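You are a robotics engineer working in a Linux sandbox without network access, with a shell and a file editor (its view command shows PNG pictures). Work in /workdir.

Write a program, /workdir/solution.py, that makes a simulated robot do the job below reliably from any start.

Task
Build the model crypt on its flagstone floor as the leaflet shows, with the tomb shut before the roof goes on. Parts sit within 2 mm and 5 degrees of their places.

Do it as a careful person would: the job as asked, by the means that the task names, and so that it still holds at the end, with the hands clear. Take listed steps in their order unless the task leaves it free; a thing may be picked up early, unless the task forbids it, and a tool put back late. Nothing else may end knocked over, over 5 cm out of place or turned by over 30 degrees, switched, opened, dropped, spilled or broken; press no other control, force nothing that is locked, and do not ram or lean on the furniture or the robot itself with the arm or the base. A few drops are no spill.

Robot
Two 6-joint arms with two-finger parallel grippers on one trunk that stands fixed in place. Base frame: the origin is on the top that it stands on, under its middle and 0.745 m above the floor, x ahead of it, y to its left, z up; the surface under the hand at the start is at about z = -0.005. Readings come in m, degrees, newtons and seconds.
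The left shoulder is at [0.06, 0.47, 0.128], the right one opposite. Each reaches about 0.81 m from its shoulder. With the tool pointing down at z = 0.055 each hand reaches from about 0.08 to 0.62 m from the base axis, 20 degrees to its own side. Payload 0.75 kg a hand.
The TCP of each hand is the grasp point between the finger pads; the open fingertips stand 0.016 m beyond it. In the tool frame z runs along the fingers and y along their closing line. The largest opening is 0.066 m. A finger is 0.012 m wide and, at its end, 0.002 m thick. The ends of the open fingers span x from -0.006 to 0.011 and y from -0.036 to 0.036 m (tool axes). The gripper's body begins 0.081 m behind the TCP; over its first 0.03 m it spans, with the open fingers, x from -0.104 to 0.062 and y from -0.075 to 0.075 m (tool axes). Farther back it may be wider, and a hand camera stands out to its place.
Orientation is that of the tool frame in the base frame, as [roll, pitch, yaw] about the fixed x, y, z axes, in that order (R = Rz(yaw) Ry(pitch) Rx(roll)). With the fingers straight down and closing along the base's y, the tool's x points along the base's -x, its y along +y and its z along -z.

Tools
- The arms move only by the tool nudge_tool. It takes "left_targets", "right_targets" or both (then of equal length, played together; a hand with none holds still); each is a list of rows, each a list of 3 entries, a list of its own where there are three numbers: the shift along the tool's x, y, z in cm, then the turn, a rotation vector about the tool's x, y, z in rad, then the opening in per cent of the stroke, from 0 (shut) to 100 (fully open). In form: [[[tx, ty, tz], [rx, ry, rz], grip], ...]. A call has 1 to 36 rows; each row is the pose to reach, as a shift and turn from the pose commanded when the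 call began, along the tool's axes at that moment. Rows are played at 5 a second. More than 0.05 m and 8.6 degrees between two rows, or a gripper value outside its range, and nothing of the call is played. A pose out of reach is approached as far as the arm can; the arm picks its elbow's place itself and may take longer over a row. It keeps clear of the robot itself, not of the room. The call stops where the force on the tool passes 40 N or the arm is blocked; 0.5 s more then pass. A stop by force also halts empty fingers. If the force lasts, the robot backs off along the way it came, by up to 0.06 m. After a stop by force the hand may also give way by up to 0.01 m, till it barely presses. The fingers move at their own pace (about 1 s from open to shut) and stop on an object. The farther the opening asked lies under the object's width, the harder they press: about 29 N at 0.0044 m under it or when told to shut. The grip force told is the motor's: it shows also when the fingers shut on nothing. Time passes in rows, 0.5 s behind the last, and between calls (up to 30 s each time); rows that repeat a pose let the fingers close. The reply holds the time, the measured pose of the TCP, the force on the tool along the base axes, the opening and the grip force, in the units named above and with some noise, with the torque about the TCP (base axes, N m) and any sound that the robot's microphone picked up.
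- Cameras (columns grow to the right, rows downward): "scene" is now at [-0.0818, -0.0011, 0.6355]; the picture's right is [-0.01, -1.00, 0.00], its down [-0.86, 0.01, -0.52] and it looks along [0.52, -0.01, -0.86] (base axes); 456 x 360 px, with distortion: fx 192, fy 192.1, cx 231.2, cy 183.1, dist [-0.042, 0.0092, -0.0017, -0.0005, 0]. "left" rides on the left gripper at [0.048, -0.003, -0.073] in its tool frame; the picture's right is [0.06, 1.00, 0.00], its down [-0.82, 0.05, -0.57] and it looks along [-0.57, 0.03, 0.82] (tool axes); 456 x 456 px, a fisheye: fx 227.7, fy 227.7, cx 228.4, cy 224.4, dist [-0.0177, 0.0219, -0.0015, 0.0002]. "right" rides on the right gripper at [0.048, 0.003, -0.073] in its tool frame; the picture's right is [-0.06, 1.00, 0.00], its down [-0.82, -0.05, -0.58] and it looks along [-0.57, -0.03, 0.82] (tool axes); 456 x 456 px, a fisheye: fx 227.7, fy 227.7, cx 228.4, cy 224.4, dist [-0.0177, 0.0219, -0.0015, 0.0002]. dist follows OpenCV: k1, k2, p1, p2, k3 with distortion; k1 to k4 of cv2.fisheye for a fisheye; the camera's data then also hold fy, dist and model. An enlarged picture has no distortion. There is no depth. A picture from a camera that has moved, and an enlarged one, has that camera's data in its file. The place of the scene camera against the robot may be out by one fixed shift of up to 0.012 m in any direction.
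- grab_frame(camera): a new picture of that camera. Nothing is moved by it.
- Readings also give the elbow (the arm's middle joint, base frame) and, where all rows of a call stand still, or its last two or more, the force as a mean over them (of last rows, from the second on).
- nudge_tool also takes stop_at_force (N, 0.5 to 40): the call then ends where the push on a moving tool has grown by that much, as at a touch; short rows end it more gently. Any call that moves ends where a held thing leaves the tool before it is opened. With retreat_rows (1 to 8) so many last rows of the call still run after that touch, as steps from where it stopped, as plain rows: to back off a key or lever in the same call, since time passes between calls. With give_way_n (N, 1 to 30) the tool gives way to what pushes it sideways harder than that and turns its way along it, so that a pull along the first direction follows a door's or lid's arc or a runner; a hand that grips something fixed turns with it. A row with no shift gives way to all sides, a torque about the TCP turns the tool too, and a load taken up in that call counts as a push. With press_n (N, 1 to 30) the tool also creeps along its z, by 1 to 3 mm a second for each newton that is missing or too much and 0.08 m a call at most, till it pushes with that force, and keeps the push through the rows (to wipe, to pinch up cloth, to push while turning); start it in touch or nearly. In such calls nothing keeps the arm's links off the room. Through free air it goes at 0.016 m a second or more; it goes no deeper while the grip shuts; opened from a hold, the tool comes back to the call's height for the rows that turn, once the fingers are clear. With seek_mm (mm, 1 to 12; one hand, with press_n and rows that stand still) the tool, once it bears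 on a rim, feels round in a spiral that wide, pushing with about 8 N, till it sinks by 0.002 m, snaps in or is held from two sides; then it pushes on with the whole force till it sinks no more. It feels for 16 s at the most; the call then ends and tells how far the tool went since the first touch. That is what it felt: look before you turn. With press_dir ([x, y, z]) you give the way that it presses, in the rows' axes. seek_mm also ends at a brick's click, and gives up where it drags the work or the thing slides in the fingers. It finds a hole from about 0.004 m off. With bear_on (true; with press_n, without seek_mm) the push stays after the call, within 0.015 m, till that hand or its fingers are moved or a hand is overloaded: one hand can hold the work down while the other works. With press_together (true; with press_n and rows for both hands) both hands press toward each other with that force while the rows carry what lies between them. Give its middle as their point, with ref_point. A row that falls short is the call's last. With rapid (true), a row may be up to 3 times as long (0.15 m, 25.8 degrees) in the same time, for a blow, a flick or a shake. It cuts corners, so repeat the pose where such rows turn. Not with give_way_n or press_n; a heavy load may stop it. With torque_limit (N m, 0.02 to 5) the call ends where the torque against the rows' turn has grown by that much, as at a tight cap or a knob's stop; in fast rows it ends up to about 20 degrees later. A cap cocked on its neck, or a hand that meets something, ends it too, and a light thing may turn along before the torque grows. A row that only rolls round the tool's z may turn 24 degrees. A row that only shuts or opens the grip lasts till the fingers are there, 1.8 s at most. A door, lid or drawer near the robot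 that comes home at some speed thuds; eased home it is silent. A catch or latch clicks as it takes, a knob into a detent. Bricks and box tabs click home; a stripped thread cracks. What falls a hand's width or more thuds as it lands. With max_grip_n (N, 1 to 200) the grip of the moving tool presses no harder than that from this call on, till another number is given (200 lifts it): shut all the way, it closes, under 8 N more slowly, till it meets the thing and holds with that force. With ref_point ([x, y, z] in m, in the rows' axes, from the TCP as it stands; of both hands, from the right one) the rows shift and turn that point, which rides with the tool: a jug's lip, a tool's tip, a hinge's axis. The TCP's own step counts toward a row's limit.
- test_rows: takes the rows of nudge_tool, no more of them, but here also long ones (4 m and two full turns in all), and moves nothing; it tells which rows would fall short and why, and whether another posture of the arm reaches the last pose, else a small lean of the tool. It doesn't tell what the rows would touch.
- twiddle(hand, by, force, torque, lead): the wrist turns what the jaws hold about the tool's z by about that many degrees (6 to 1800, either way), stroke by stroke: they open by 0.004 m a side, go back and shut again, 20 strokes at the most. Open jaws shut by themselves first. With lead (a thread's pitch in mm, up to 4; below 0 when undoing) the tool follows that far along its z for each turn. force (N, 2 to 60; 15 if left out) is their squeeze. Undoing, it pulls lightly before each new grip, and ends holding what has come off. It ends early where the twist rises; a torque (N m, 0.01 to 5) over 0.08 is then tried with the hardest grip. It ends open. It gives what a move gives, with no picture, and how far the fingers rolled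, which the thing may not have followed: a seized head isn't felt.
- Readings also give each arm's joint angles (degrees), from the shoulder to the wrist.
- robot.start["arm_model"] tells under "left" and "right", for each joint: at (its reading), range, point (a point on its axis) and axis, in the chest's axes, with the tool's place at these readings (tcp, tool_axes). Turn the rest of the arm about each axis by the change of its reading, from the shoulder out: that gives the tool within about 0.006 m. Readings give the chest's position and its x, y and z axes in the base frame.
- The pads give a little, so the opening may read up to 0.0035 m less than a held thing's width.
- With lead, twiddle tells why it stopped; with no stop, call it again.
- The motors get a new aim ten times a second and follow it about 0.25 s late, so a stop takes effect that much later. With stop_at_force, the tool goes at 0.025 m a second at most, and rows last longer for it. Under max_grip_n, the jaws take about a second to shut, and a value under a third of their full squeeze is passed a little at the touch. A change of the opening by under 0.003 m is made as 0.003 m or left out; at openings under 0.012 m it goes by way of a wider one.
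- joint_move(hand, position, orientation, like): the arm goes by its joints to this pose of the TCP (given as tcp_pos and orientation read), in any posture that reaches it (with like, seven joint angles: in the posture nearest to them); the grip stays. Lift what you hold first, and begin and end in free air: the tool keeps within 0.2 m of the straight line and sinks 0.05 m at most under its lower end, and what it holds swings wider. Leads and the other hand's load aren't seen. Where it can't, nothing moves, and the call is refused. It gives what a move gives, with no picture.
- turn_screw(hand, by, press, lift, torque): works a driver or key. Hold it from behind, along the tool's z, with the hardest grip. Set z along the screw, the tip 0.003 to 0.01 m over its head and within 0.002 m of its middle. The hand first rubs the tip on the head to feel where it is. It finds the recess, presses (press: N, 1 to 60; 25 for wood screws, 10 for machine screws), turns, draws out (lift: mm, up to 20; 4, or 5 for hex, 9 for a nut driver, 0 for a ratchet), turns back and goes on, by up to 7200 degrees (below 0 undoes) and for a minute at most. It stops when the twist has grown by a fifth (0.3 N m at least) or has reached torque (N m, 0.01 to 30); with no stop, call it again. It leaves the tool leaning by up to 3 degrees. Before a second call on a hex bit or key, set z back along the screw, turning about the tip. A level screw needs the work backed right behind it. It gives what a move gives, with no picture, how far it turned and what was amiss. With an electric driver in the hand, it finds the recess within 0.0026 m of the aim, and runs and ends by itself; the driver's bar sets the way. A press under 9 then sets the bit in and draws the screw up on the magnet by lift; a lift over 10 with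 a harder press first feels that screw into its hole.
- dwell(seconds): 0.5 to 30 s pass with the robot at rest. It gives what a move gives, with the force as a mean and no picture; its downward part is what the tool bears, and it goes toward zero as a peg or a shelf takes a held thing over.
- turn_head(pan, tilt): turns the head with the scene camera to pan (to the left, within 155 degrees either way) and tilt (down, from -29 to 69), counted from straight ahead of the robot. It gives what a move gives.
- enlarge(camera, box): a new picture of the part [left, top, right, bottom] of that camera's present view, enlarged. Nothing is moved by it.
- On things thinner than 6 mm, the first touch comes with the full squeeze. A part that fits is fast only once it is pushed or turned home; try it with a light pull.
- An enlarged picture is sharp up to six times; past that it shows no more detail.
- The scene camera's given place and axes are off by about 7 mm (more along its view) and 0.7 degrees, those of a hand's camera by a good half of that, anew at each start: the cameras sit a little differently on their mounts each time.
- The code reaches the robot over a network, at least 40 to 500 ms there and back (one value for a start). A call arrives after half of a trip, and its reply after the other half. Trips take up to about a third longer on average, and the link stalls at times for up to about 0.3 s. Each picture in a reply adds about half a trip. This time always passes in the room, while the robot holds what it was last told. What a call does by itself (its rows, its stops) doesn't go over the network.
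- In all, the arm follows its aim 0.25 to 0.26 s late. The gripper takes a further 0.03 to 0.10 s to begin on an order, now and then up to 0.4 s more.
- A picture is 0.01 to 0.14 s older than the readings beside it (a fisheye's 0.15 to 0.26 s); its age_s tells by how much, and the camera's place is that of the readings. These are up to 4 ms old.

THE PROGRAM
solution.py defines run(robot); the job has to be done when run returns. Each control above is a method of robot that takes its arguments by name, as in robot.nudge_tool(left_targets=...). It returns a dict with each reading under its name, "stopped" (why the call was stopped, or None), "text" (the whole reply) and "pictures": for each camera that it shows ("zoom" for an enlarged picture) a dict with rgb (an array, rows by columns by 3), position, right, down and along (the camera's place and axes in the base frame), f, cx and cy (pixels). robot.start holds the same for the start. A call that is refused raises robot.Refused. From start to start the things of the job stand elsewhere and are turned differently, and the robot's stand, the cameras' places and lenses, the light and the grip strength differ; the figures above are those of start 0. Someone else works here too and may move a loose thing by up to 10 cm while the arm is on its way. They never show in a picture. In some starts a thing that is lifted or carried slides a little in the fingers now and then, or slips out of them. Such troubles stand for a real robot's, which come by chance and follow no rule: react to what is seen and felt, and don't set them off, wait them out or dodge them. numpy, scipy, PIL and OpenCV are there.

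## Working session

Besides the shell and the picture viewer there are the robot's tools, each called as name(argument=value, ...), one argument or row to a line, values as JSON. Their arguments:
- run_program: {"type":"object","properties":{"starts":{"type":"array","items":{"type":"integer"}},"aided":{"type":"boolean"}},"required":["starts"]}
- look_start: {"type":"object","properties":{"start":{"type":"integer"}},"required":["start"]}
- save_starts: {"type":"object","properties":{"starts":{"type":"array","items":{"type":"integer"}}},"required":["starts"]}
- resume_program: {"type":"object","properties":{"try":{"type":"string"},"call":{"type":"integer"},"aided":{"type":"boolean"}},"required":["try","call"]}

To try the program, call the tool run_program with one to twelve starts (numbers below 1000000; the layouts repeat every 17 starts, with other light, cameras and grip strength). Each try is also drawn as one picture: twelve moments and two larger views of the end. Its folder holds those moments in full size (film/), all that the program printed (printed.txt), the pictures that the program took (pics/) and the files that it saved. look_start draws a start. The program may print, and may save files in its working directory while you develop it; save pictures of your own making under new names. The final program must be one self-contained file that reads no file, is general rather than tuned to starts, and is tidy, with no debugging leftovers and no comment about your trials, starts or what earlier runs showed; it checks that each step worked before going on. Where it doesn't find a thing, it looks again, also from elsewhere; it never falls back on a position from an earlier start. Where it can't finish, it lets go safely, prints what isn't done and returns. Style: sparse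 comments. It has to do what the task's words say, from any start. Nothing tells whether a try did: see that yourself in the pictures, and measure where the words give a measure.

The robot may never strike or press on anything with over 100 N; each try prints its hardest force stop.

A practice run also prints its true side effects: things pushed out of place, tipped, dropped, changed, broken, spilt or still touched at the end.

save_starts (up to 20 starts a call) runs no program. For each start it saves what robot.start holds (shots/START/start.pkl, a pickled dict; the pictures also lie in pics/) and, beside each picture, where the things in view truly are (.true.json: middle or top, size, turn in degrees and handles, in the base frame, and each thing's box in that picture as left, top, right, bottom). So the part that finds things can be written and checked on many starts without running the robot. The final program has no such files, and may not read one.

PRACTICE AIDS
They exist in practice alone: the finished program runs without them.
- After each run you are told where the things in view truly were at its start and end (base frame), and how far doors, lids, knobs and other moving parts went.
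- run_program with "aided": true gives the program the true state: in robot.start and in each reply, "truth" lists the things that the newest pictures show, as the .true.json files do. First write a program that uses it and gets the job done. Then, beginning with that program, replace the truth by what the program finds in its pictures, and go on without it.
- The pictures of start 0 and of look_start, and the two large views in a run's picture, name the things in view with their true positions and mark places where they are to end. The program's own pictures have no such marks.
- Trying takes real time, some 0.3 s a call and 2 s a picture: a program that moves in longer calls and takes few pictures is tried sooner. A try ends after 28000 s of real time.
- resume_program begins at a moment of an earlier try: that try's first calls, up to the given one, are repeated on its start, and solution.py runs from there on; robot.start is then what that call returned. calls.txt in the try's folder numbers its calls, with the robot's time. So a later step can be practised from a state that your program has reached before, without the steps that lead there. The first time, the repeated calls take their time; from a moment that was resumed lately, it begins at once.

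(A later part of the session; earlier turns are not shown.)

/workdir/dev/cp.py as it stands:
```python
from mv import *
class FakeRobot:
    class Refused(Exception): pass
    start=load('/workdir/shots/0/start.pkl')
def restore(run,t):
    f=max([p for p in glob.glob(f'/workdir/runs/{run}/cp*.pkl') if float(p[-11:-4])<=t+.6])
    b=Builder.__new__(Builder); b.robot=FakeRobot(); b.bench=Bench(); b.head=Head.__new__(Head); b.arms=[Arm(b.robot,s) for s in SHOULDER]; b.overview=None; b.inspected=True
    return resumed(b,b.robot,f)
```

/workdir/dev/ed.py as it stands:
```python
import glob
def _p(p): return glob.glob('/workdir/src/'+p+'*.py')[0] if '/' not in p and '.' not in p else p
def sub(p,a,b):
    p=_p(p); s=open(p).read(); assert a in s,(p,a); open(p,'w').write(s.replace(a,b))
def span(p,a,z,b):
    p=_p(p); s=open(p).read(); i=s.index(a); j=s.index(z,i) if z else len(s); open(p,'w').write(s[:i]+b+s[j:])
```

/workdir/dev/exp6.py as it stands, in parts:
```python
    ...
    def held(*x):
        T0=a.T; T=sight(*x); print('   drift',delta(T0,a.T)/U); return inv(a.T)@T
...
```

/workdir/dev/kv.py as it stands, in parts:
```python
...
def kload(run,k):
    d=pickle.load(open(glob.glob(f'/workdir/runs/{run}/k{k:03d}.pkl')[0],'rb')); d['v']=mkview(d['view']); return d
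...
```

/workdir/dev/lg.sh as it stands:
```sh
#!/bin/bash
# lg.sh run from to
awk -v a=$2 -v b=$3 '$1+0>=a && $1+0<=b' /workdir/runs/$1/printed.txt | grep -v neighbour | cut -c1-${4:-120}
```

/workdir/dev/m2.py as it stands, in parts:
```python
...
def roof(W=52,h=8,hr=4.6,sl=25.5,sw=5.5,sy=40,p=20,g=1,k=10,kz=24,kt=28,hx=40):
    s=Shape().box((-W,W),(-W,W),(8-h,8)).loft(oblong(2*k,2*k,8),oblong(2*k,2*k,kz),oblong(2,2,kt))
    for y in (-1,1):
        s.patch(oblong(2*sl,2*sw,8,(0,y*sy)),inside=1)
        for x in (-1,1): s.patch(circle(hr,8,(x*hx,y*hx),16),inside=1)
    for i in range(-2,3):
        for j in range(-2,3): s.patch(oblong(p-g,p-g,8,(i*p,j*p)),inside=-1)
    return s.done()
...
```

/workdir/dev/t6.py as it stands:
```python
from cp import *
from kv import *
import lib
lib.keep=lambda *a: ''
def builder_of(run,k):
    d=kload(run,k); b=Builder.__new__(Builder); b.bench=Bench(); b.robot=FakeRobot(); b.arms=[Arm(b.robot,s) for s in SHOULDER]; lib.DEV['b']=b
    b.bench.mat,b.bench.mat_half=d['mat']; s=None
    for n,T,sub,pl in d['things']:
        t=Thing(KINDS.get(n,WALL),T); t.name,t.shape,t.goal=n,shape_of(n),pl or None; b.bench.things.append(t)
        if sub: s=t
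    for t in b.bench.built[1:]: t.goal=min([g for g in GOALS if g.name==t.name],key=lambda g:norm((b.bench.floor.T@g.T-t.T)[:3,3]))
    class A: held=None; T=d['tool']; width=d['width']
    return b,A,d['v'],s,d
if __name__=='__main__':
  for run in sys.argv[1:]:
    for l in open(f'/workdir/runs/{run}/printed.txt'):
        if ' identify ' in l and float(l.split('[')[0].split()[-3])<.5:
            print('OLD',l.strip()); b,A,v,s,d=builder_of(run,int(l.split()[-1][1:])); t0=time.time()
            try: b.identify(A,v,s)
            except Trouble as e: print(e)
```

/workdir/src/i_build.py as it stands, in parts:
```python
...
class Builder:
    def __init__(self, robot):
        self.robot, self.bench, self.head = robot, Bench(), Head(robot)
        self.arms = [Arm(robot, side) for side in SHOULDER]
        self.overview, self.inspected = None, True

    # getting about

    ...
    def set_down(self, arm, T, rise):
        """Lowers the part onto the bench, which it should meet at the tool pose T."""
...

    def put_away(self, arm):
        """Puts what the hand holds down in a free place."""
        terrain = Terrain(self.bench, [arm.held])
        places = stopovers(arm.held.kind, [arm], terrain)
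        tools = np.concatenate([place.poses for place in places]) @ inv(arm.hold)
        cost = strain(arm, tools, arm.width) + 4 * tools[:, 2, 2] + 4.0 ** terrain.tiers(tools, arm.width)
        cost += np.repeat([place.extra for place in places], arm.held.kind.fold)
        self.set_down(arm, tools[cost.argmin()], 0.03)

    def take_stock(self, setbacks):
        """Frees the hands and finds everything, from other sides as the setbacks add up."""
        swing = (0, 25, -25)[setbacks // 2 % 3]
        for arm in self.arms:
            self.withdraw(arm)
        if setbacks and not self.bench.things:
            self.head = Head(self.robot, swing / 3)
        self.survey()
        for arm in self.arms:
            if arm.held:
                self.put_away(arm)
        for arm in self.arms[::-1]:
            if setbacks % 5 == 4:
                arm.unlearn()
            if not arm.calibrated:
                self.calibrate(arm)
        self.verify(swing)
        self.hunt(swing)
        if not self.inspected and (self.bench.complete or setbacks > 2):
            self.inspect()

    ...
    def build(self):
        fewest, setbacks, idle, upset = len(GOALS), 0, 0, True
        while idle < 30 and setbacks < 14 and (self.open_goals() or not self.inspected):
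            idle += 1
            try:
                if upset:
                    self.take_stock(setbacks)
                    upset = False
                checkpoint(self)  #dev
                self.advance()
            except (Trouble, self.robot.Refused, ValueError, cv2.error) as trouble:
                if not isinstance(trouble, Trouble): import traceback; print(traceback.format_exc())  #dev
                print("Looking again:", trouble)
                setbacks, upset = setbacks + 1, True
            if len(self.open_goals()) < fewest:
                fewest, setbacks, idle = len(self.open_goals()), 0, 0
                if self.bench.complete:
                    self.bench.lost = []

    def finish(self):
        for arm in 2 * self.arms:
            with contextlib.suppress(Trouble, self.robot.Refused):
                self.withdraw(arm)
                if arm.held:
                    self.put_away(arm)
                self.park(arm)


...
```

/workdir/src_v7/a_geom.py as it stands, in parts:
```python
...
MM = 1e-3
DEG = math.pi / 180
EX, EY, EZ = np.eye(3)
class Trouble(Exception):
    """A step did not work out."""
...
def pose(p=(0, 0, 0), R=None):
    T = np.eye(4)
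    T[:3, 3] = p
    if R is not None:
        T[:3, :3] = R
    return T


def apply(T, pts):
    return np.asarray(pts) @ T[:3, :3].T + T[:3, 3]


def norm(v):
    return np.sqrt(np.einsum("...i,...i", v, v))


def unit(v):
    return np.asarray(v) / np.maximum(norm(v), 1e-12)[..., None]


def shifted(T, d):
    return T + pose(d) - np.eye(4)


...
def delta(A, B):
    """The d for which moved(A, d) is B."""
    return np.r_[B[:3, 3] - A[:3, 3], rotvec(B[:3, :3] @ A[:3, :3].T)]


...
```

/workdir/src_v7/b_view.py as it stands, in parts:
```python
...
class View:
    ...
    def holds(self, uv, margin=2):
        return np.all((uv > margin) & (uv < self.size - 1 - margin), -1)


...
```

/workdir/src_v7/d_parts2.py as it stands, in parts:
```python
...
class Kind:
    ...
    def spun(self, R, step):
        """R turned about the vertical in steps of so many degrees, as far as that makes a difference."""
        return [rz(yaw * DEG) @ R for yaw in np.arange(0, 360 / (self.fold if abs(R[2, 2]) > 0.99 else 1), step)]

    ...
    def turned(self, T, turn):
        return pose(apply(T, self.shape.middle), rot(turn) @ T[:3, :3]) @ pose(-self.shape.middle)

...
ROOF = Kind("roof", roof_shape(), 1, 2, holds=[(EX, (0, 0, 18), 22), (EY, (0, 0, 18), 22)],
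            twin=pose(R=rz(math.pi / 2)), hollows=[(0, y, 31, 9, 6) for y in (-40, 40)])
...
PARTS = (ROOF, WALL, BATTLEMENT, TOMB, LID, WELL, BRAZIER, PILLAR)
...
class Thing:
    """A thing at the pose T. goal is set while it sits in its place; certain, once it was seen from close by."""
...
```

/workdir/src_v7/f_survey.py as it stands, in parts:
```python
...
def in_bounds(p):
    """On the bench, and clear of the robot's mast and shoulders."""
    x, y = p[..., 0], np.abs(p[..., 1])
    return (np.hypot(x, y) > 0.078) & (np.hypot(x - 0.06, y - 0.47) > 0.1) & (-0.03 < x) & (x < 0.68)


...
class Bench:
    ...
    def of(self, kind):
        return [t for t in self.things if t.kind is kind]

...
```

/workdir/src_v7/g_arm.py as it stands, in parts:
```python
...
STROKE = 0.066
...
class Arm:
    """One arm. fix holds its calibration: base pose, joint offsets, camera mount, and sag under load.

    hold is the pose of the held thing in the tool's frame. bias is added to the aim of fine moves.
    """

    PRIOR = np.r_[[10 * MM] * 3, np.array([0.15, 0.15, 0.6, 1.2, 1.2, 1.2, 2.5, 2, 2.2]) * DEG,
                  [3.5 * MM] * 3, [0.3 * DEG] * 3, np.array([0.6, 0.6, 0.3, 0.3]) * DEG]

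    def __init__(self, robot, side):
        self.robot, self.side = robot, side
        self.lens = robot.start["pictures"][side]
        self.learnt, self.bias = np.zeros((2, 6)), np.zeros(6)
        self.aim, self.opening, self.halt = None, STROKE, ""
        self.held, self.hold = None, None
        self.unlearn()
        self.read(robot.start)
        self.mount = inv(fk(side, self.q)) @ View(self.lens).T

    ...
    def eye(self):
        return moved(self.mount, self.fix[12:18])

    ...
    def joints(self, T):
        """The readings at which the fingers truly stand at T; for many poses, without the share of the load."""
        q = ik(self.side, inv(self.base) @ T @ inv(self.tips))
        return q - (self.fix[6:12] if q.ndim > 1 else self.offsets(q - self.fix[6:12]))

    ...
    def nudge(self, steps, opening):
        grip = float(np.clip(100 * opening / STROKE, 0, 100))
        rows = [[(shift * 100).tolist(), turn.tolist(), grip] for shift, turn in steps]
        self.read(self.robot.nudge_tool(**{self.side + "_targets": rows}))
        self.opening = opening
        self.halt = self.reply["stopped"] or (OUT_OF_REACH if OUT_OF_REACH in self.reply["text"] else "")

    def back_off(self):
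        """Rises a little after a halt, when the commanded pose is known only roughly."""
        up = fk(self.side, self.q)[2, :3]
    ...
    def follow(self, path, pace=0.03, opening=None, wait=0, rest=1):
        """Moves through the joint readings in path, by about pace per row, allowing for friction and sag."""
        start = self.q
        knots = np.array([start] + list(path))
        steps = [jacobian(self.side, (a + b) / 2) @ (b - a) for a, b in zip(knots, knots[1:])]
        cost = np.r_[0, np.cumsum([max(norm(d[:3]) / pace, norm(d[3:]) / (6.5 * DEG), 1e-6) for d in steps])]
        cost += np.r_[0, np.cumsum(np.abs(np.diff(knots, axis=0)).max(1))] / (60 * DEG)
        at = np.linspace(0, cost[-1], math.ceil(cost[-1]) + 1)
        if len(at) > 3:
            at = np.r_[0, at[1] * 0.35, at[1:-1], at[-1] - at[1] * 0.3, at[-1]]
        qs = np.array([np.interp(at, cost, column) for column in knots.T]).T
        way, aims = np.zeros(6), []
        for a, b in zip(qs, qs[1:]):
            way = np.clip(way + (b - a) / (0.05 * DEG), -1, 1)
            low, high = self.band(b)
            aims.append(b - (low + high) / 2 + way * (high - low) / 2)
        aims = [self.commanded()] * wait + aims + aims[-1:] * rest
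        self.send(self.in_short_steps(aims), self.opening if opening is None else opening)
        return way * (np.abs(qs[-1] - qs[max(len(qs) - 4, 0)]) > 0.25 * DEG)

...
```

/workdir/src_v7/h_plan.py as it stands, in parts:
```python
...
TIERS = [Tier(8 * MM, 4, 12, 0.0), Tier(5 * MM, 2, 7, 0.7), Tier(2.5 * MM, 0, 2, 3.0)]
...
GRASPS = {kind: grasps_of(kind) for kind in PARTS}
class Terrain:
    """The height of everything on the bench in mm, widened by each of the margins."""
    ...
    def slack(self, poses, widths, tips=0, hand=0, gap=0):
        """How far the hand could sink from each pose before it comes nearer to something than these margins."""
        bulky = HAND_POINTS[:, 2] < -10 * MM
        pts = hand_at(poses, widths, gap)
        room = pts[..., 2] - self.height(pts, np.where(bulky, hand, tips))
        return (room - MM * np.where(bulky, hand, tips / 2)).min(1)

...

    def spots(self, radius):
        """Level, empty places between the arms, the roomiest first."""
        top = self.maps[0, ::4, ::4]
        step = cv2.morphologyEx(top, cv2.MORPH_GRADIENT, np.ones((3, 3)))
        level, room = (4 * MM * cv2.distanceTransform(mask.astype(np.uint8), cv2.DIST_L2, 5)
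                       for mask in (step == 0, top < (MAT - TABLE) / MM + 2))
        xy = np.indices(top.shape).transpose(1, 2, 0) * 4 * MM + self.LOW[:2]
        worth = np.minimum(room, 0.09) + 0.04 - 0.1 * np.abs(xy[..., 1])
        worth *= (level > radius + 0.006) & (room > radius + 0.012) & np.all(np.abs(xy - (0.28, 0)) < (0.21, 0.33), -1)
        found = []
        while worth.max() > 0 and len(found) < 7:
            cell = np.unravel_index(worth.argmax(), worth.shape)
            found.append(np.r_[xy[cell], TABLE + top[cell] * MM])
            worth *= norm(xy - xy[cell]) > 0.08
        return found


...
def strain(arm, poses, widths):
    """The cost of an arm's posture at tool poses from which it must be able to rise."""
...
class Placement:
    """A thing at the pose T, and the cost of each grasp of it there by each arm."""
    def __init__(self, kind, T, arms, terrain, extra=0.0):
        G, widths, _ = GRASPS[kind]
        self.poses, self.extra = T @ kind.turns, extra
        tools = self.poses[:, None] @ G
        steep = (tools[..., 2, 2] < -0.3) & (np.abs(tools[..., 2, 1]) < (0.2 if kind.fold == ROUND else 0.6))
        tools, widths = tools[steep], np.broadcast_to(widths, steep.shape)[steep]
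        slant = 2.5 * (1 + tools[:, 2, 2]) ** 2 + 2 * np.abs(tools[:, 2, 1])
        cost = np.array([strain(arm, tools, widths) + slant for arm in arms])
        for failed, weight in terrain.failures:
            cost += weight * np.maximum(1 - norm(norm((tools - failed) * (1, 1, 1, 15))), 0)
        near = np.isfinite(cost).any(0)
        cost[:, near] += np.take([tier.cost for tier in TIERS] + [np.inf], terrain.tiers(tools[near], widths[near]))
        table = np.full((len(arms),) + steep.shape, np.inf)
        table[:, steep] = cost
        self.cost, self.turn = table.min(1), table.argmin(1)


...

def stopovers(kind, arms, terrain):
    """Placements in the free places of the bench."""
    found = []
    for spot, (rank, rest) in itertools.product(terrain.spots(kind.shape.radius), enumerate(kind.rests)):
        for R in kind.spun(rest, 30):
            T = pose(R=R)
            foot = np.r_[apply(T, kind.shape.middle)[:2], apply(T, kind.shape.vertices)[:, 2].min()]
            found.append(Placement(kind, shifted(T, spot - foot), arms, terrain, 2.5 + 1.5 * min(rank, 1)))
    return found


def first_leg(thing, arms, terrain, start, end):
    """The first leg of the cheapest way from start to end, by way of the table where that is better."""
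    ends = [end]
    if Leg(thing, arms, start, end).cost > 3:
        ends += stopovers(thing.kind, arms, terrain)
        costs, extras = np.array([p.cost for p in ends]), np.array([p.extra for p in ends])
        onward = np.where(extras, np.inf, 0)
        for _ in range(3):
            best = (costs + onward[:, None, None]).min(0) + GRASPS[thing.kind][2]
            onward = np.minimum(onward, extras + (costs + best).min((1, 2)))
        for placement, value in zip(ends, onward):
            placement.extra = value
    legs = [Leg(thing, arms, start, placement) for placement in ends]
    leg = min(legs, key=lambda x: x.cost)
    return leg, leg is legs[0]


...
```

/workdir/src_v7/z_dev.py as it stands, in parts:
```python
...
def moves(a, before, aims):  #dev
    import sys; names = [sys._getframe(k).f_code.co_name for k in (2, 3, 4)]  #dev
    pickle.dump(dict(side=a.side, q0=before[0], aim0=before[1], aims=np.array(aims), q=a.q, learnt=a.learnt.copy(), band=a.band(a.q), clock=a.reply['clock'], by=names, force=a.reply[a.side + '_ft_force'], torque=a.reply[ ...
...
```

```bash
cd /workdir/dev; python3 - <<'E'
from ed import *
sub('h','''        cost = np.array([strain(arm, tools, widths) + slant for arm in arms])
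        for failed, weight in terrain.failures:
            cost += weight * np.maximum(1 - norm(norm((tools - failed) * (1, 1, 1, 15))), 0)
''','''        cost = np.array([strain(arm, tools, widths) for arm in arms]) + slant + terrain.misgivings(tools)
''')
sub('h','''    def spots(self, radius):''','''    def misgivings(self, poses):
        """The cost of each pose for being like one that did not work."""
        return sum(cost * np.maximum(1 - norm(norm((poses - T) * (1, 1, 1, 15))), 0) for T, cost in self.failures)

    def spots(self, radius):''')
span('h','def stopovers(','def first_leg(','''def free_places(kind, terrain):
    """The poses in which a thing can be put down on the bench, each with a cost."""
    for spot, (rank, rest) in itertools.product(terrain.spots(kind.shape.radius), enumerate(kind.rests)):
        for R in kind.spun(rest, 30):
            T = pose(R=R)
            foot = np.r_[apply(T, kind.shape.middle)[:2], apply(T, kind.shape.vertices)[:, 2].min()]
            yield shifted(T, spot - foot), 2.5 + 1.5 * min(rank, 1)


def stopovers(kind, arms, terrain):
    return [Placement(kind, T, arms, terrain, cost) for T, cost in free_places(kind, terrain)]


def way_down(arm, terrain):
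    """A free place for the held part, and the tool pose that lets go there, tipped or raised to keep the hand clear."""
    kind, options = arm.held.kind, []
    for (T, cost), turn, tip in itertools.product(free_places(kind, terrain), kind.turns, (0, 15, 30, 45)):
        place = T @ turn
        tipped = kind.turned(place, unit(np.cross(EZ, place[:3, :3] @ arm.hold[2, :3])) * tip * DEG)
        ground, foot = (apply(X, kind.shape.vertices)[:, 2].min() for X in (place, tipped))
        options.append((place, shifted(tipped, EZ * (ground - foot)) @ inv(arm.hold), cost + tip / 5))
    if not options:
        raise Trouble("there is no free place for the " + arm.held.name)
    places, tools, costs = map(np.array, zip(*options))
    costs += strain(arm, tools, arm.width) + 4 * tools[:, 2, 2] + terrain.misgivings(tools)
    tier, near = TIERS[1], np.argsort(costs)[:2000]
    lifts = np.maximum(-terrain.slack(tools[near], arm.width, tier.tips, tier.hand, tier.gap), 0)
    k = np.argmin(costs[near] + 250 * lifts)
    return places[near[k]], shifted(tools[near[k]], EZ * lifts[k])


''')
span('i','    def put_away(','    def take_stock(','''    def put_away(self, arm):
        """Puts down what the hand holds. Neither that place nor that grasp is the first choice next time."""
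        thing = arm.held
        place, T = way_down(arm, Terrain(self.bench, [thing]))
        self.bench.failures.append((T, 4))
        self.set_down(arm, T, 0.03)
        thing.T = place

''')
sub('g','''        self.aim, self.opening, self.halt = None, STROKE, ""
''','''        self.aim, self.opening, self.halt, self.wary = None, STROKE, "", False
''')
sub('g','''else "")

    def back_off''','''else "")
        self.wary |= "force" in self.halt

    def back_off''')
sub('g','''        start = self.q
        knots = np.array([start] + list(path))
''','''        knots, pace = np.array([self.q] + list(path)), min(pace, 0.012) if self.wary else pace
''')
sub('g','''bias is added to the aim of fine moves.
''','''bias is added to the aim of fine moves.
    Once it has struck something the arm is wary, and moves slowly.
''')
sub('f','''    return (np.hypot(x, y) > 0.078) & (np.hypot(x - 0.06, y - 0.47) > 0.1) & (-0.03 < x) & (x < 0.68)''',
'''    return (np.hypot(x, y) > 0.078) & (np.hypot(x - 0.06, y - 0.47) > 0.1) & (-0.03 < x) & (x < 0.68) & (y < 0.58)''')
sub('i','''        self.overview, self.inspected = None, True
''','''        self.overview, self.inspected = None, True
        self.troubles = (Trouble, robot.Refused, ValueError, cv2.error)
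''')
sub('i','except (Trouble, self.robot.Refused, ValueError, cv2.error) as trouble','except self.troubles as trouble')
sub('i','''        for arm in 2 * self.arms:
            with contextlib.suppress(Trouble, self.robot.Refused):''','''        for arm in 3 * self.arms:
            with contextlib.suppress(*self.troubles):''')
E
cat > t32.py <<'E'
from t6 import *
b=restore('039_start127',1720)
arm=b.arms[1]; roof=b.bench.of(ROOF)[0]
d=kload('039_start127',221); T=[T for n,T,s,p in d['things'] if s][0]
arm.held,arm.hold,arm.width=roof,inv(d['tool'])@T,d['width']
for i in range(3):
    t0=time.time(); ter=Terrain(b.bench,[roof]); place,T=way_down(arm,ter)
    print(place[:3,3]/MM,T[:3,3]/MM,T[:3,2],apply(T@arm.hold,roof.shape.vertices)[:,2].min()/MM,ter.slack(T[None],arm.width),arm.joints(T)/DEG,time.time()-t0)
    b.bench.failures.append((T,4))
rng=np.random.default_rng(0)
for kind in PARTS:
  for i in range(4):
    G,w,_=GRASPS[kind]; k=rng.integers(len(G)); arm.held=Thing(kind,np.eye(4)); arm.hold=inv(G[k]); arm.width=w[k]-MM
    t0=time.time(); place,T=way_down(arm,ter)
    print(kind.name,G[k][:3,2],place[:3,3]/MM,'tip',norm(delta(place,T@arm.hold)[3:])/DEG//1,T[:3,2],apply(T@arm.hold,kind.shape.vertices)[:,2].min()//MM,round(time.time()-t0,1))
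E
timeout 500 python3 t32.py; grep -h "stopped" ../runs/0*/printed.txt | sed 's/[0-9]\+/N/g' | sort | uniq -c | sort -rn | cut -c1-260 | head
```

```text
[  74. -204.   -5.] [  84.23 -186.41   36.38] [-0.42 -0.71 -0.56] -1.8425018769947197 [0.01] [ 78.71  34.36  95.4   12.07 104.88  15.41] 0.0809946060180664
[  74. -204.   -5.] [  56.41 -193.77   36.38] [ 0.71 -0.42 -0.56] -1.8425018769947197 [0.01] [114.09  28.94 105.97 -33.09  95.53 -24.15] 0.07451486587524414
[ 150. -172.   -5.] [ 129.65 -171.94   36.38] [ 0.83 -0.01 -0.56] -1.842501876994718 [0.01] [110.49  19.35 124.05 -57.79  74.87 -35.17] 0.07332444190979004
roof [-0.5   0.   -0.87] [138. -60.  -5.] tip 0.0 [ 0.   -0.5  -0.87] -6.0 0.0
roof [ 0.64  0.   -0.77] [110. 220.  -5.] tip 0.0 [ 0.    0.64 -0.77] -6.0 0.0
roof [ 0.98  0.   -0.17] [110. 220.  -5.] tip 29.0 [ 0.    0.77 -0.64] -6.0 0.0
roof [ 0.   -0.98 -0.17] [110. 220.  -5.] tip 29.0 [ 0.    0.77 -0.64] -6.0 0.0
wall [0.77 0.   0.64] [ 87.5  116.62  28.4 ] tip 0.0 [-0.32  0.56 -0.77] -5.0 0.2
wall [0.34 0.   0.94] [ 97.38 126.5   28.4 ] tip 14.0 [-0.71  0.41 -0.57] -5.0 0.1
wall [ 0.87  0.   -0.5 ] [ 130.  -107.    28.4] tip 0.0 [-0.   -0.5  -0.87] -5.0 0.1
wall [-0.77  0.    0.64] [ 179.5  -128.62   28.4 ] tip 0.0 [-0.32 -0.56 -0.77] -6.0 0.1
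battlement [0.34 0.   0.94] [ 166. -160.   19.] tip 0.0 [-0.17 -0.3  -0.94] -6.0 0.2
battlement [ 0.   -0.34  0.94] [ 166. -160.   19.] tip 0.0 [-0.17 -0.3  -0.94] -6.0 0.2
battlement [ 0.    0.94 -0.34] [ 102. -100.    1.] tip 0.0 [-0.    0.34 -0.94] -6.0 0.2
battlement [ 0.   -0.94 -0.34] [ 160.   -170.39    1.  ] tip 0.0 [-0.17 -0.3  -0.94] -5.0 0.1
tomb [-1.  0.  0.] [ 102. -102.    8.] tip 0.0 [-0. -0. -1.] -6.0 0.1
tomb [-0.34  0.    0.94] [ 102. -112.   15.] tip 0.0 [ 0.    0.34 -0.94] -6.0 0.1
tomb [-0.87  0.   -0.5 ] [130.  90.   8.] tip 0.0 [-0.    0.5  -0.87] -6.0 0.2
tomb [0.94 0.   0.34] [ 102. -122.    8.] tip 0.0 [ 0.    0.34 -0.94] -6.0 0.2
lid [-0.17  0.    0.98] [ 102. -112.   13.] tip 0.0 [ 0.    0.17 -0.98] -6.0 0.2
lid [-0.94  0.    0.34] [ 170.5  -152.21    9.  ] tip 0.0 [-0.17 -0.3  -0.94] -5.0 0.2
lid [-0.87  0.    0.5 ] [ 170.5  -152.21    9.  ] tip 0.0 [-0.25 -0.43 -0.87] -6.0 0.2
lid [-0.64  0.   -0.77] [ 166. -160.   -5.] tip 0.0 [-0.32 -0.56 -0.77] -6.0 0.2
well [-0.  0.  1.] [ 166. -160.   17.] tip 0.0 [ 0. -0. -1.] -6.0 0.5
well [-0.34  0.   -0.94] [ 166. -160.   -5.] tip 0.0 [-0.09 -0.33 -0.94] -6.0 0.5
well [ 0.5   0.   -0.87] [ 490. -120.    4.] tip 0.0 [ 0.35  0.35 -0.87] 4.0 0.5
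well [-1.  0.  0.] [ 102.   -101.     11.07] tip 0.0 [ 0.  0. -1.] -6.0 0.6
brazier [-0.87  0.    0.5 ] [ 174.93 -144.54    6.  ] tip 0.0 [-0.25 -0.43 -0.87] -6.0 0.5
brazier [ 0.87  0.   -0.5 ] [ 157.08 -175.46    6.  ] tip 0.0 [-0.25 -0.43 -0.87] -6.0 0.5
brazier [ 0.94  0.   -0.34] [ 102.   -129.85    6.  ] tip 0.0 [ 0.   -0.34 -0.94] -5.0 0.5
brazier [-0.87  0.    0.5 ] [ 174.93 -144.54    6.  ] tip 0.0 [-0.25 -0.43 -0.87] -6.0 0.5
pillar [0.17 0.   0.98] [ 88.   115.75   4.92] tip 29.0 [-0.38  0.66 -0.64] -6.0 0.2
pillar [-0.5   0.    0.87] [ 166.   -132.      4.92] tip 15.0 [ 0.   -0.71 -0.71] -6.0 0.1
pillar [ 0.98  0.   -0.17] [150.   -28.     4.92] tip 0.0 [ 0.   -0.17 -0.98] -6.0 0.1
pillar [1. 0. 0.] [ 102.   -140.      4.92] tip 0.0 [ 0.  0. -1.] -6.0 0.1
     21 Looking again: the arm stopped: out of reach
      7 Looking again: the arm stopped: stopped in row N (right hand): the force on the tool passed its limit at N N (the readings are from after the stop); the commanded pose is now the measured one
      3 Looking again: the arm stopped: stopped in row N (right hand): the held thing left the tool; the commanded pose is now the measured one
      1 {'stopped': None, 'text': "left hand would fall short: row N, N, N (row N: the arm would meet the robot's body; short by N.N m and N.N degrees; no clear posture reaches the last pose from here; it does with the tool turned by [N.N, N.N, N.N] degrees ab
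      1 the arm stopped: stopped in row N (left hand): the held thing left the tool; the commanded pose is now the measured one
      1 head pan, tilt: [-N.N, N.N] [] ['stopped', 'text', 'clock', 'left_tcp_pos', 'left_orientation', 'left_ft_force', 'left_mean force', 'left_torque', 'left_gripper_width', 'left_gripper_force', 'left_joint angles', 'left_elbow', 'right_tcp_pos', 'right_or
      1 N.N N.N times; it has an f, cx and cy of its own ['stopped', 'text', 'N.N times; it has an f, cx and cy of its own', 'pictures'] {'position': array([N.N, N.N, N.N]), 'right': array([N.N, N.N, N.N]), 'down': array([ N.N, -N.N,  N.N]), 'along': array([ N
      1 N.N N.N times; it has an f, cx and cy of its own ['stopped', 'text', 'N.N times; it has an f, cx and cy of its own', 'pictures'] {'position': array([N.N, N.N, N.N]), 'right': array([-N.Ne-N,  N.Ne-N, -N.Ne-N]), 'down': array([N.N, N.N, N.N]), 'along': 
      1 N.N N.N times; it has an f, cx and cy of its own ['stopped', 'text', 'N.N times; it has an f, cx and cy of its own', 'pictures'] {'position': array([N.N, N.N, N.N]), 'right': array([ N.N,  N.N, -N.N]), 'down': array([ N.N , -N.N,  N.N]), 'along': array
      1 N.N N.N times; it has an f, cx and cy of its own ['stopped', 'text', 'N.N times; it has an f, cx and cy of its own', 'pictures'] {'position': array([N.N, N.N, N.N]), 'right': array([ N.N,  N.N , -N.N]), 'down': array([ N.N, -N.N,  N.N]), 'along': array
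```

```bash
cd /workdir; cat src/*.py > solution.py; ls runs/039_start127/cp*.pkl | tail -3; grep -n " 170[6-9]\.\| 171[0-9]\." runs/039_start127/calls.txt; cp runs/039_start127/cp0170*.pkl dev/resume.pkl
```

```text
runs/039_start127/cp01540.7.pkl
runs/039_start127/cp01622.1.pkl
runs/039_start127/cp01707.7.pkl
957:957 1707.7 s nudge_tool
958:958 1707.8 s enlarge
```

resume_program(
  try="039_start127",
  call=958,
)

```text
start 127: the program ran to its end; ended at 2091 s after 293 calls; force stops 0; side effects: none; picture: runs/040_start127/film.png
truly, at the start (base frame, m): crypt floor middle [0.341, 0.056, 0.017], turned -86.0 degrees; crypt pillar middle [0.171, 0.318, 0.035], turned 116.0 degrees; crypt pillar middle [0.209, 0.093, 0.044], turned 87.0 degrees; crypt pillar middle [0.23, 0.231, 0.051], turned -86.0 degrees; crypt pillar middle [0.25, 0.157, 0.019], turned -170.0 degrees; crypt pillar middle [0.146, 0.201, 0.01], turned 90.0 degrees; crypt pillar middle [0.177, 0.158, 0.035], turned 70.0 degrees; plain wall middle [0.464, 0.281, 0.042], turned -86.0 degrees; window wall middle [0.367, -0.158, 0.042], turned -86.0 degrees; window wall middle [0.414, 0.277, 0.042], turned -86.0 degrees; plain wall middle [0.317, -0.162, 0.042], turned -86.0 degrees; barred wall middle [0.364, 0.273, 0.042], turned -86.0 degrees; door wall middle [0.267, -0.166, 0.042], turned -86.0 degrees; stone tomb middle [0.301, 0.412, 0.019], turned -55.0 degrees; tomb lid middle [0.44, 0.415, 0.018], turned -156.0 degrees; stone well middle [0.183, 0.448, 0.02], turned -3.0 degrees
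truly, at the end (base frame, m): crypt floor middle [0.341, 0.056, 0.017], turned -86.0 degrees; crypt pillar middle [0.38, 0.139, 0.052], turned 94.0 degrees; crypt pillar middle [0.312, -0.027, 0.052], turned -86.0 degrees; crypt pillar middle [0.3, 0.133, 0.052], turned -86.0 degrees; crypt pillar middle [0.386, 0.059, 0.052], turned 4.0 degrees; crypt pillar middle [0.392, -0.021, 0.052], turned -87.0 degrees; crypt pillar middle [0.306, 0.053, 0.052], turned 94.0 degrees; plain wall middle [0.383, 0.099, 0.052], turned -86.0 degrees; window wall middle [0.34, 0.136, 0.052], turned 4.0 degrees; window wall middle [0.389, 0.019, 0.052], turned -86.0 degrees; plain wall middle [0.351, -0.024, 0.052], turned -176.0 degrees; barred wall middle [0.303, 0.093, 0.052], turned -86.0 degrees; door wall middle [0.309, 0.013, 0.052], turned 95.0 degrees; stone tomb middle [0.343, 0.096, 0.031], turned -86.0 degrees; tomb lid middle [0.342, 0.096, 0.044], turned -86.0 degrees; stone well middle [0.349, 0.016, 0.032], turned -160.0 degrees
.20
2084   seated pillar 0.35 0.42 0.41 [0.8 0.4 1.8] 0.64
2084   seated brazier 0.53 0.53 0.99 [0.3 0.0 0.1] -0.01
2084   seated pillar 0.27 0.27 0.40 [0.3 0.1 0.1] 0.08
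2084   seated battlement 0.53 0.53 0.85 [0.5 0.3 1.3] -0.33
2084   seated pillar 0.36 0.36 0.71 [0.2 0.0 0.4] 0.04
2084   seated window wall 0.00 0.00 0.00 [0.0 0.0 0.0] 0.00
2084   seated door wall 0.53 0.53 0.65 [0.4 0.2 0.7] -0.16
2084   seated roof 0.59 0.59 0.74 [0.4 0.4 0.4] -0.15
2084 INSPECT [] k74
The crypt is built.
```

```bash
cd /workdir/dev; ./lg.sh 040_start127 1700 2100 220 | grep -v 'seated \|side left\|  crypt\|  hold\|hover\|lower\|  side' | cut -c1-200 | head -70; grep -n "Looking again\|slipped\|Not done" ../runs/040_start127/printed.txt | cut -c1-250
```

```text
1719 recheck floor 0.53 [0.0 0.0 -0.1 0.0 0.0 -0.0]
1719 survey k1 {} []
1719 LEG right roof to [-40.0 0.0 56.0] 4.38 [19.1 70.0]
1732 identify roof 0.35 0.68 0.91 [-0.0 -1.0 0.5 0.1 0.4 0.1] k2
1737   down 0 0.62 [0.0 -0.7 -0.9 -0.1 0.1 -0.1] [-0.4 -0.8 -0.8 -0.2 0.4 -0.1]
1739   grip 21.40 [0.5 -0.2 0.2 0.1 0.3 -0.0]
1748   seat 7.33 5.51 [0.5 0.1 6.1 0.4 1.5 0.2]
1760   seat 11.51 8.44 [1.1 0.2 9.1 1.4 1.9 0.1]
1771   seat 10.40 7.96 [0.7 -0.1 8.5 1.1 1.6 -0.2]
1783   seat 6.09 5.70 [0.8 1.0 5.8 0.1 0.3 0.0]
1796   seat 10.16 9.01 [-0.3 -1.0 8.9 0.9 -0.2 -0.2]
1808   seat 7.68 6.54 [0.7 -0.9 6.5 1.1 -0.1 0.0]
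1822   seat 9.36 8.76 [-0.4 1.8 8.8 0.5 0.2 -0.2]
1838   seat 11.84 10.15 [-1.3 -0.8 9.8 0.9 -1.0 0.1]
1867 recheck floor 0.42 [-0.7 0.6 0.6 0.7 1.0 -0.9]
1867 survey k37 {} []
1897 INSPECT [] k39
1897 LEG left roof to [-40.0 0.0 56.0] 0.44 [30.0 30.1]
1911 identify roof 0.07 0.10 0.99 [-2.9 -7.2 9.2 -0.0 0.0 4.5] k40
1920 recheck floor 0.55 [0.1 0.2 0.2 -0.1 0.0 -0.1]
1920 gone roof 0.05 1.00
1920 survey k41 {} []
1920 LEG left roof to [-40.0 0.0 56.0] 0.73 [40.2 40.0]
1939 identify roof 0.49 0.49 1.00 [-2.1 0.5 -1.6 -0.1 -0.3 0.2] k42
1943   down 0 0.59 [-0.2 -0.3 0.0 0.1 0.1 -0.0] [-0.3 1.0 -0.3 0.2 -0.0 0.0]
1945   grip 21.40 [-1.1 0.9 0.4 0.0 -0.2 -0.0]
1959   seat 2.79 2.06 [-1.3 1.1 2.1 -0.7 0.1 -0.2]
1961   seat -0.45 -0.61 [0.0 -0.5 -0.6 0.2 -0.0 0.1]
1964 INSERTED roof 1
1968 LEG right battlement to [-40.0 40.0 62.0] 2.13 [40.4 39.4]
1978 identify battlement 0.71 0.71 1.00 [3.9 0.5 2.6 -0.0 -2.8 -0.5] k50
1981   down 0 0.61 [0.1 0.9 -0.0 0.3 0.2 0.0] [0.4 -1.7 0.4 -0.3 -0.0 -0.0]
1984   grip 11.40 [-0.9 -0.4 -0.0 0.2 -0.1 0.1]
1997   seat 0.11 -0.21 [-0.4 0.2 -0.2 0.5 0.4 0.3]
1999 INSERTED battlement 1
2003 LEG right battlement to [-40.0 -40.0 62.0] 1.44 [30.1 29.8]
2009 identify battlement 0.69 0.70 1.00 [4.4 0.5 1.3 1.2 -4.8 0.1] k56
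2012   down 0 0.61 [0.2 -0.2 0.2 -0.2 0.2 -0.1] [0.5 -0.9 1.2 -0.1 -0.1 -0.1]
2014   grip 11.40 [-0.2 0.2 1.2 -0.3 0.1 0.2]
2026   seat 0.86 0.63 [-0.5 -0.3 0.7 -0.4 0.3 -0.5]
2028 INSERTED battlement 1
2032 LEG right brazier to [80.0 40.0 56.0] 0.05 [20.1 19.8]
2038 identify brazier 0.68 0.69 1.00 [0.0 2.0 -0.6 0.5 0.3 1.3] k62
2042   down 0 0.56 [0.1 -0.6 0.1 -0.0 0.1 0.6] [-0.4 -0.9 0.6 0.2 0.2 -0.1]
2044   grip 20.60 [-0.4 -0.0 0.7 -0.1 0.0 -0.8]
2051   seat 1.11 0.94 [-1.2 -0.7 0.9 -0.7 0.6 0.1]
2053 INSERTED brazier 1
2058 LEG right brazier to [80.0 -40.0 56.0] 0.01 [0.3 0.3]
2063 identify brazier 0.60 0.61 1.00 [1.9 -0.7 1.3 0.2 -0.2 -0.0] k68
2066   down 0 0.45 [-0.0 -0.1 0.4 -0.1 -0.1 0.0] [0.6 0.1 0.8 0.1 -0.0 0.2]
2068   grip 20.80 [0.6 0.3 0.4 0.2 0.1 0.2]
2075   seat 0.80 0.73 [-0.2 -0.6 0.8 0.4 0.1 0.1]
2077 INSERTED brazier 1
2084 INSPECT [] k74
110:Looking again: something is in the hand's way
138:Looking again: the roof is not where it was
```

```bash
cd /workdir/dev; cat > tilt.py <<'E'
import glob,re,collections
S=collections.defaultdict(list)
for p in sorted(glob.glob('/workdir/runs/0[234]*/printed.txt')):
    t=None
    for l in open(p):
        if ' LEG ' in l and 'None' not in l: t=round(float(l.split()[-1][:-1])/10)*10
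        if 'INSERTED' in l and t is not None: S[t].append(int(l.split()[-1])); t=None
        if 'does not go in' in l and t is not None: S[t].append(13); t=None
for t in sorted(S): print(t,len(S[t]),round(sum(S[t])/len(S[t]),2),max(S[t]))
E
python3 tilt.py; cat sm.sh; cat st.py | head -40
```

```text
0 115 1.07 3
10 143 1.12 7
20 103 1.12 4
30 54 1.13 3
40 42 1.36 7
50 53 1.36 4
60 14 1.21 3
70 13 3.0 13
#!/bin/bash
# sm.sh runprefix : summary of anything unusual
for d in /workdir/runs/$1*; do echo "== $(basename $d)"; grep 'MISHAP\|LEG.*None\|INSERTED.* [2-9]$\|INSERTED.* 1[0-9]$\|Looking\|INSPECT \[.[a-z]\|survey\|hunt\|tight\|gone\|out of\|slipped\|Error\|Not done\|is built' $d/printed.txt | cut -c1-150; done
import sys,re,glob
# final pressed height per part and number of attempts
for d in sorted(sum([glob.glob(f'/workdir/runs/{p}*') for p in sys.argv[1:]],[])):
    L=open(d+'/printed.txt').read().split('\n'); out=[]
    for i,l in enumerate(L):
        m=re.search(r'INSERTED (.*) (\d+)$',l)
        if m:
            z=re.search(r'\[(.*)\]',L[i-1])[1].split()[2]
            out.append(m[1].split()[-1][:2]+' '+z+('(%s)'%m[2] if m[2]!='1' else ''))
    print(d[-12:],' '.join(out))
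```

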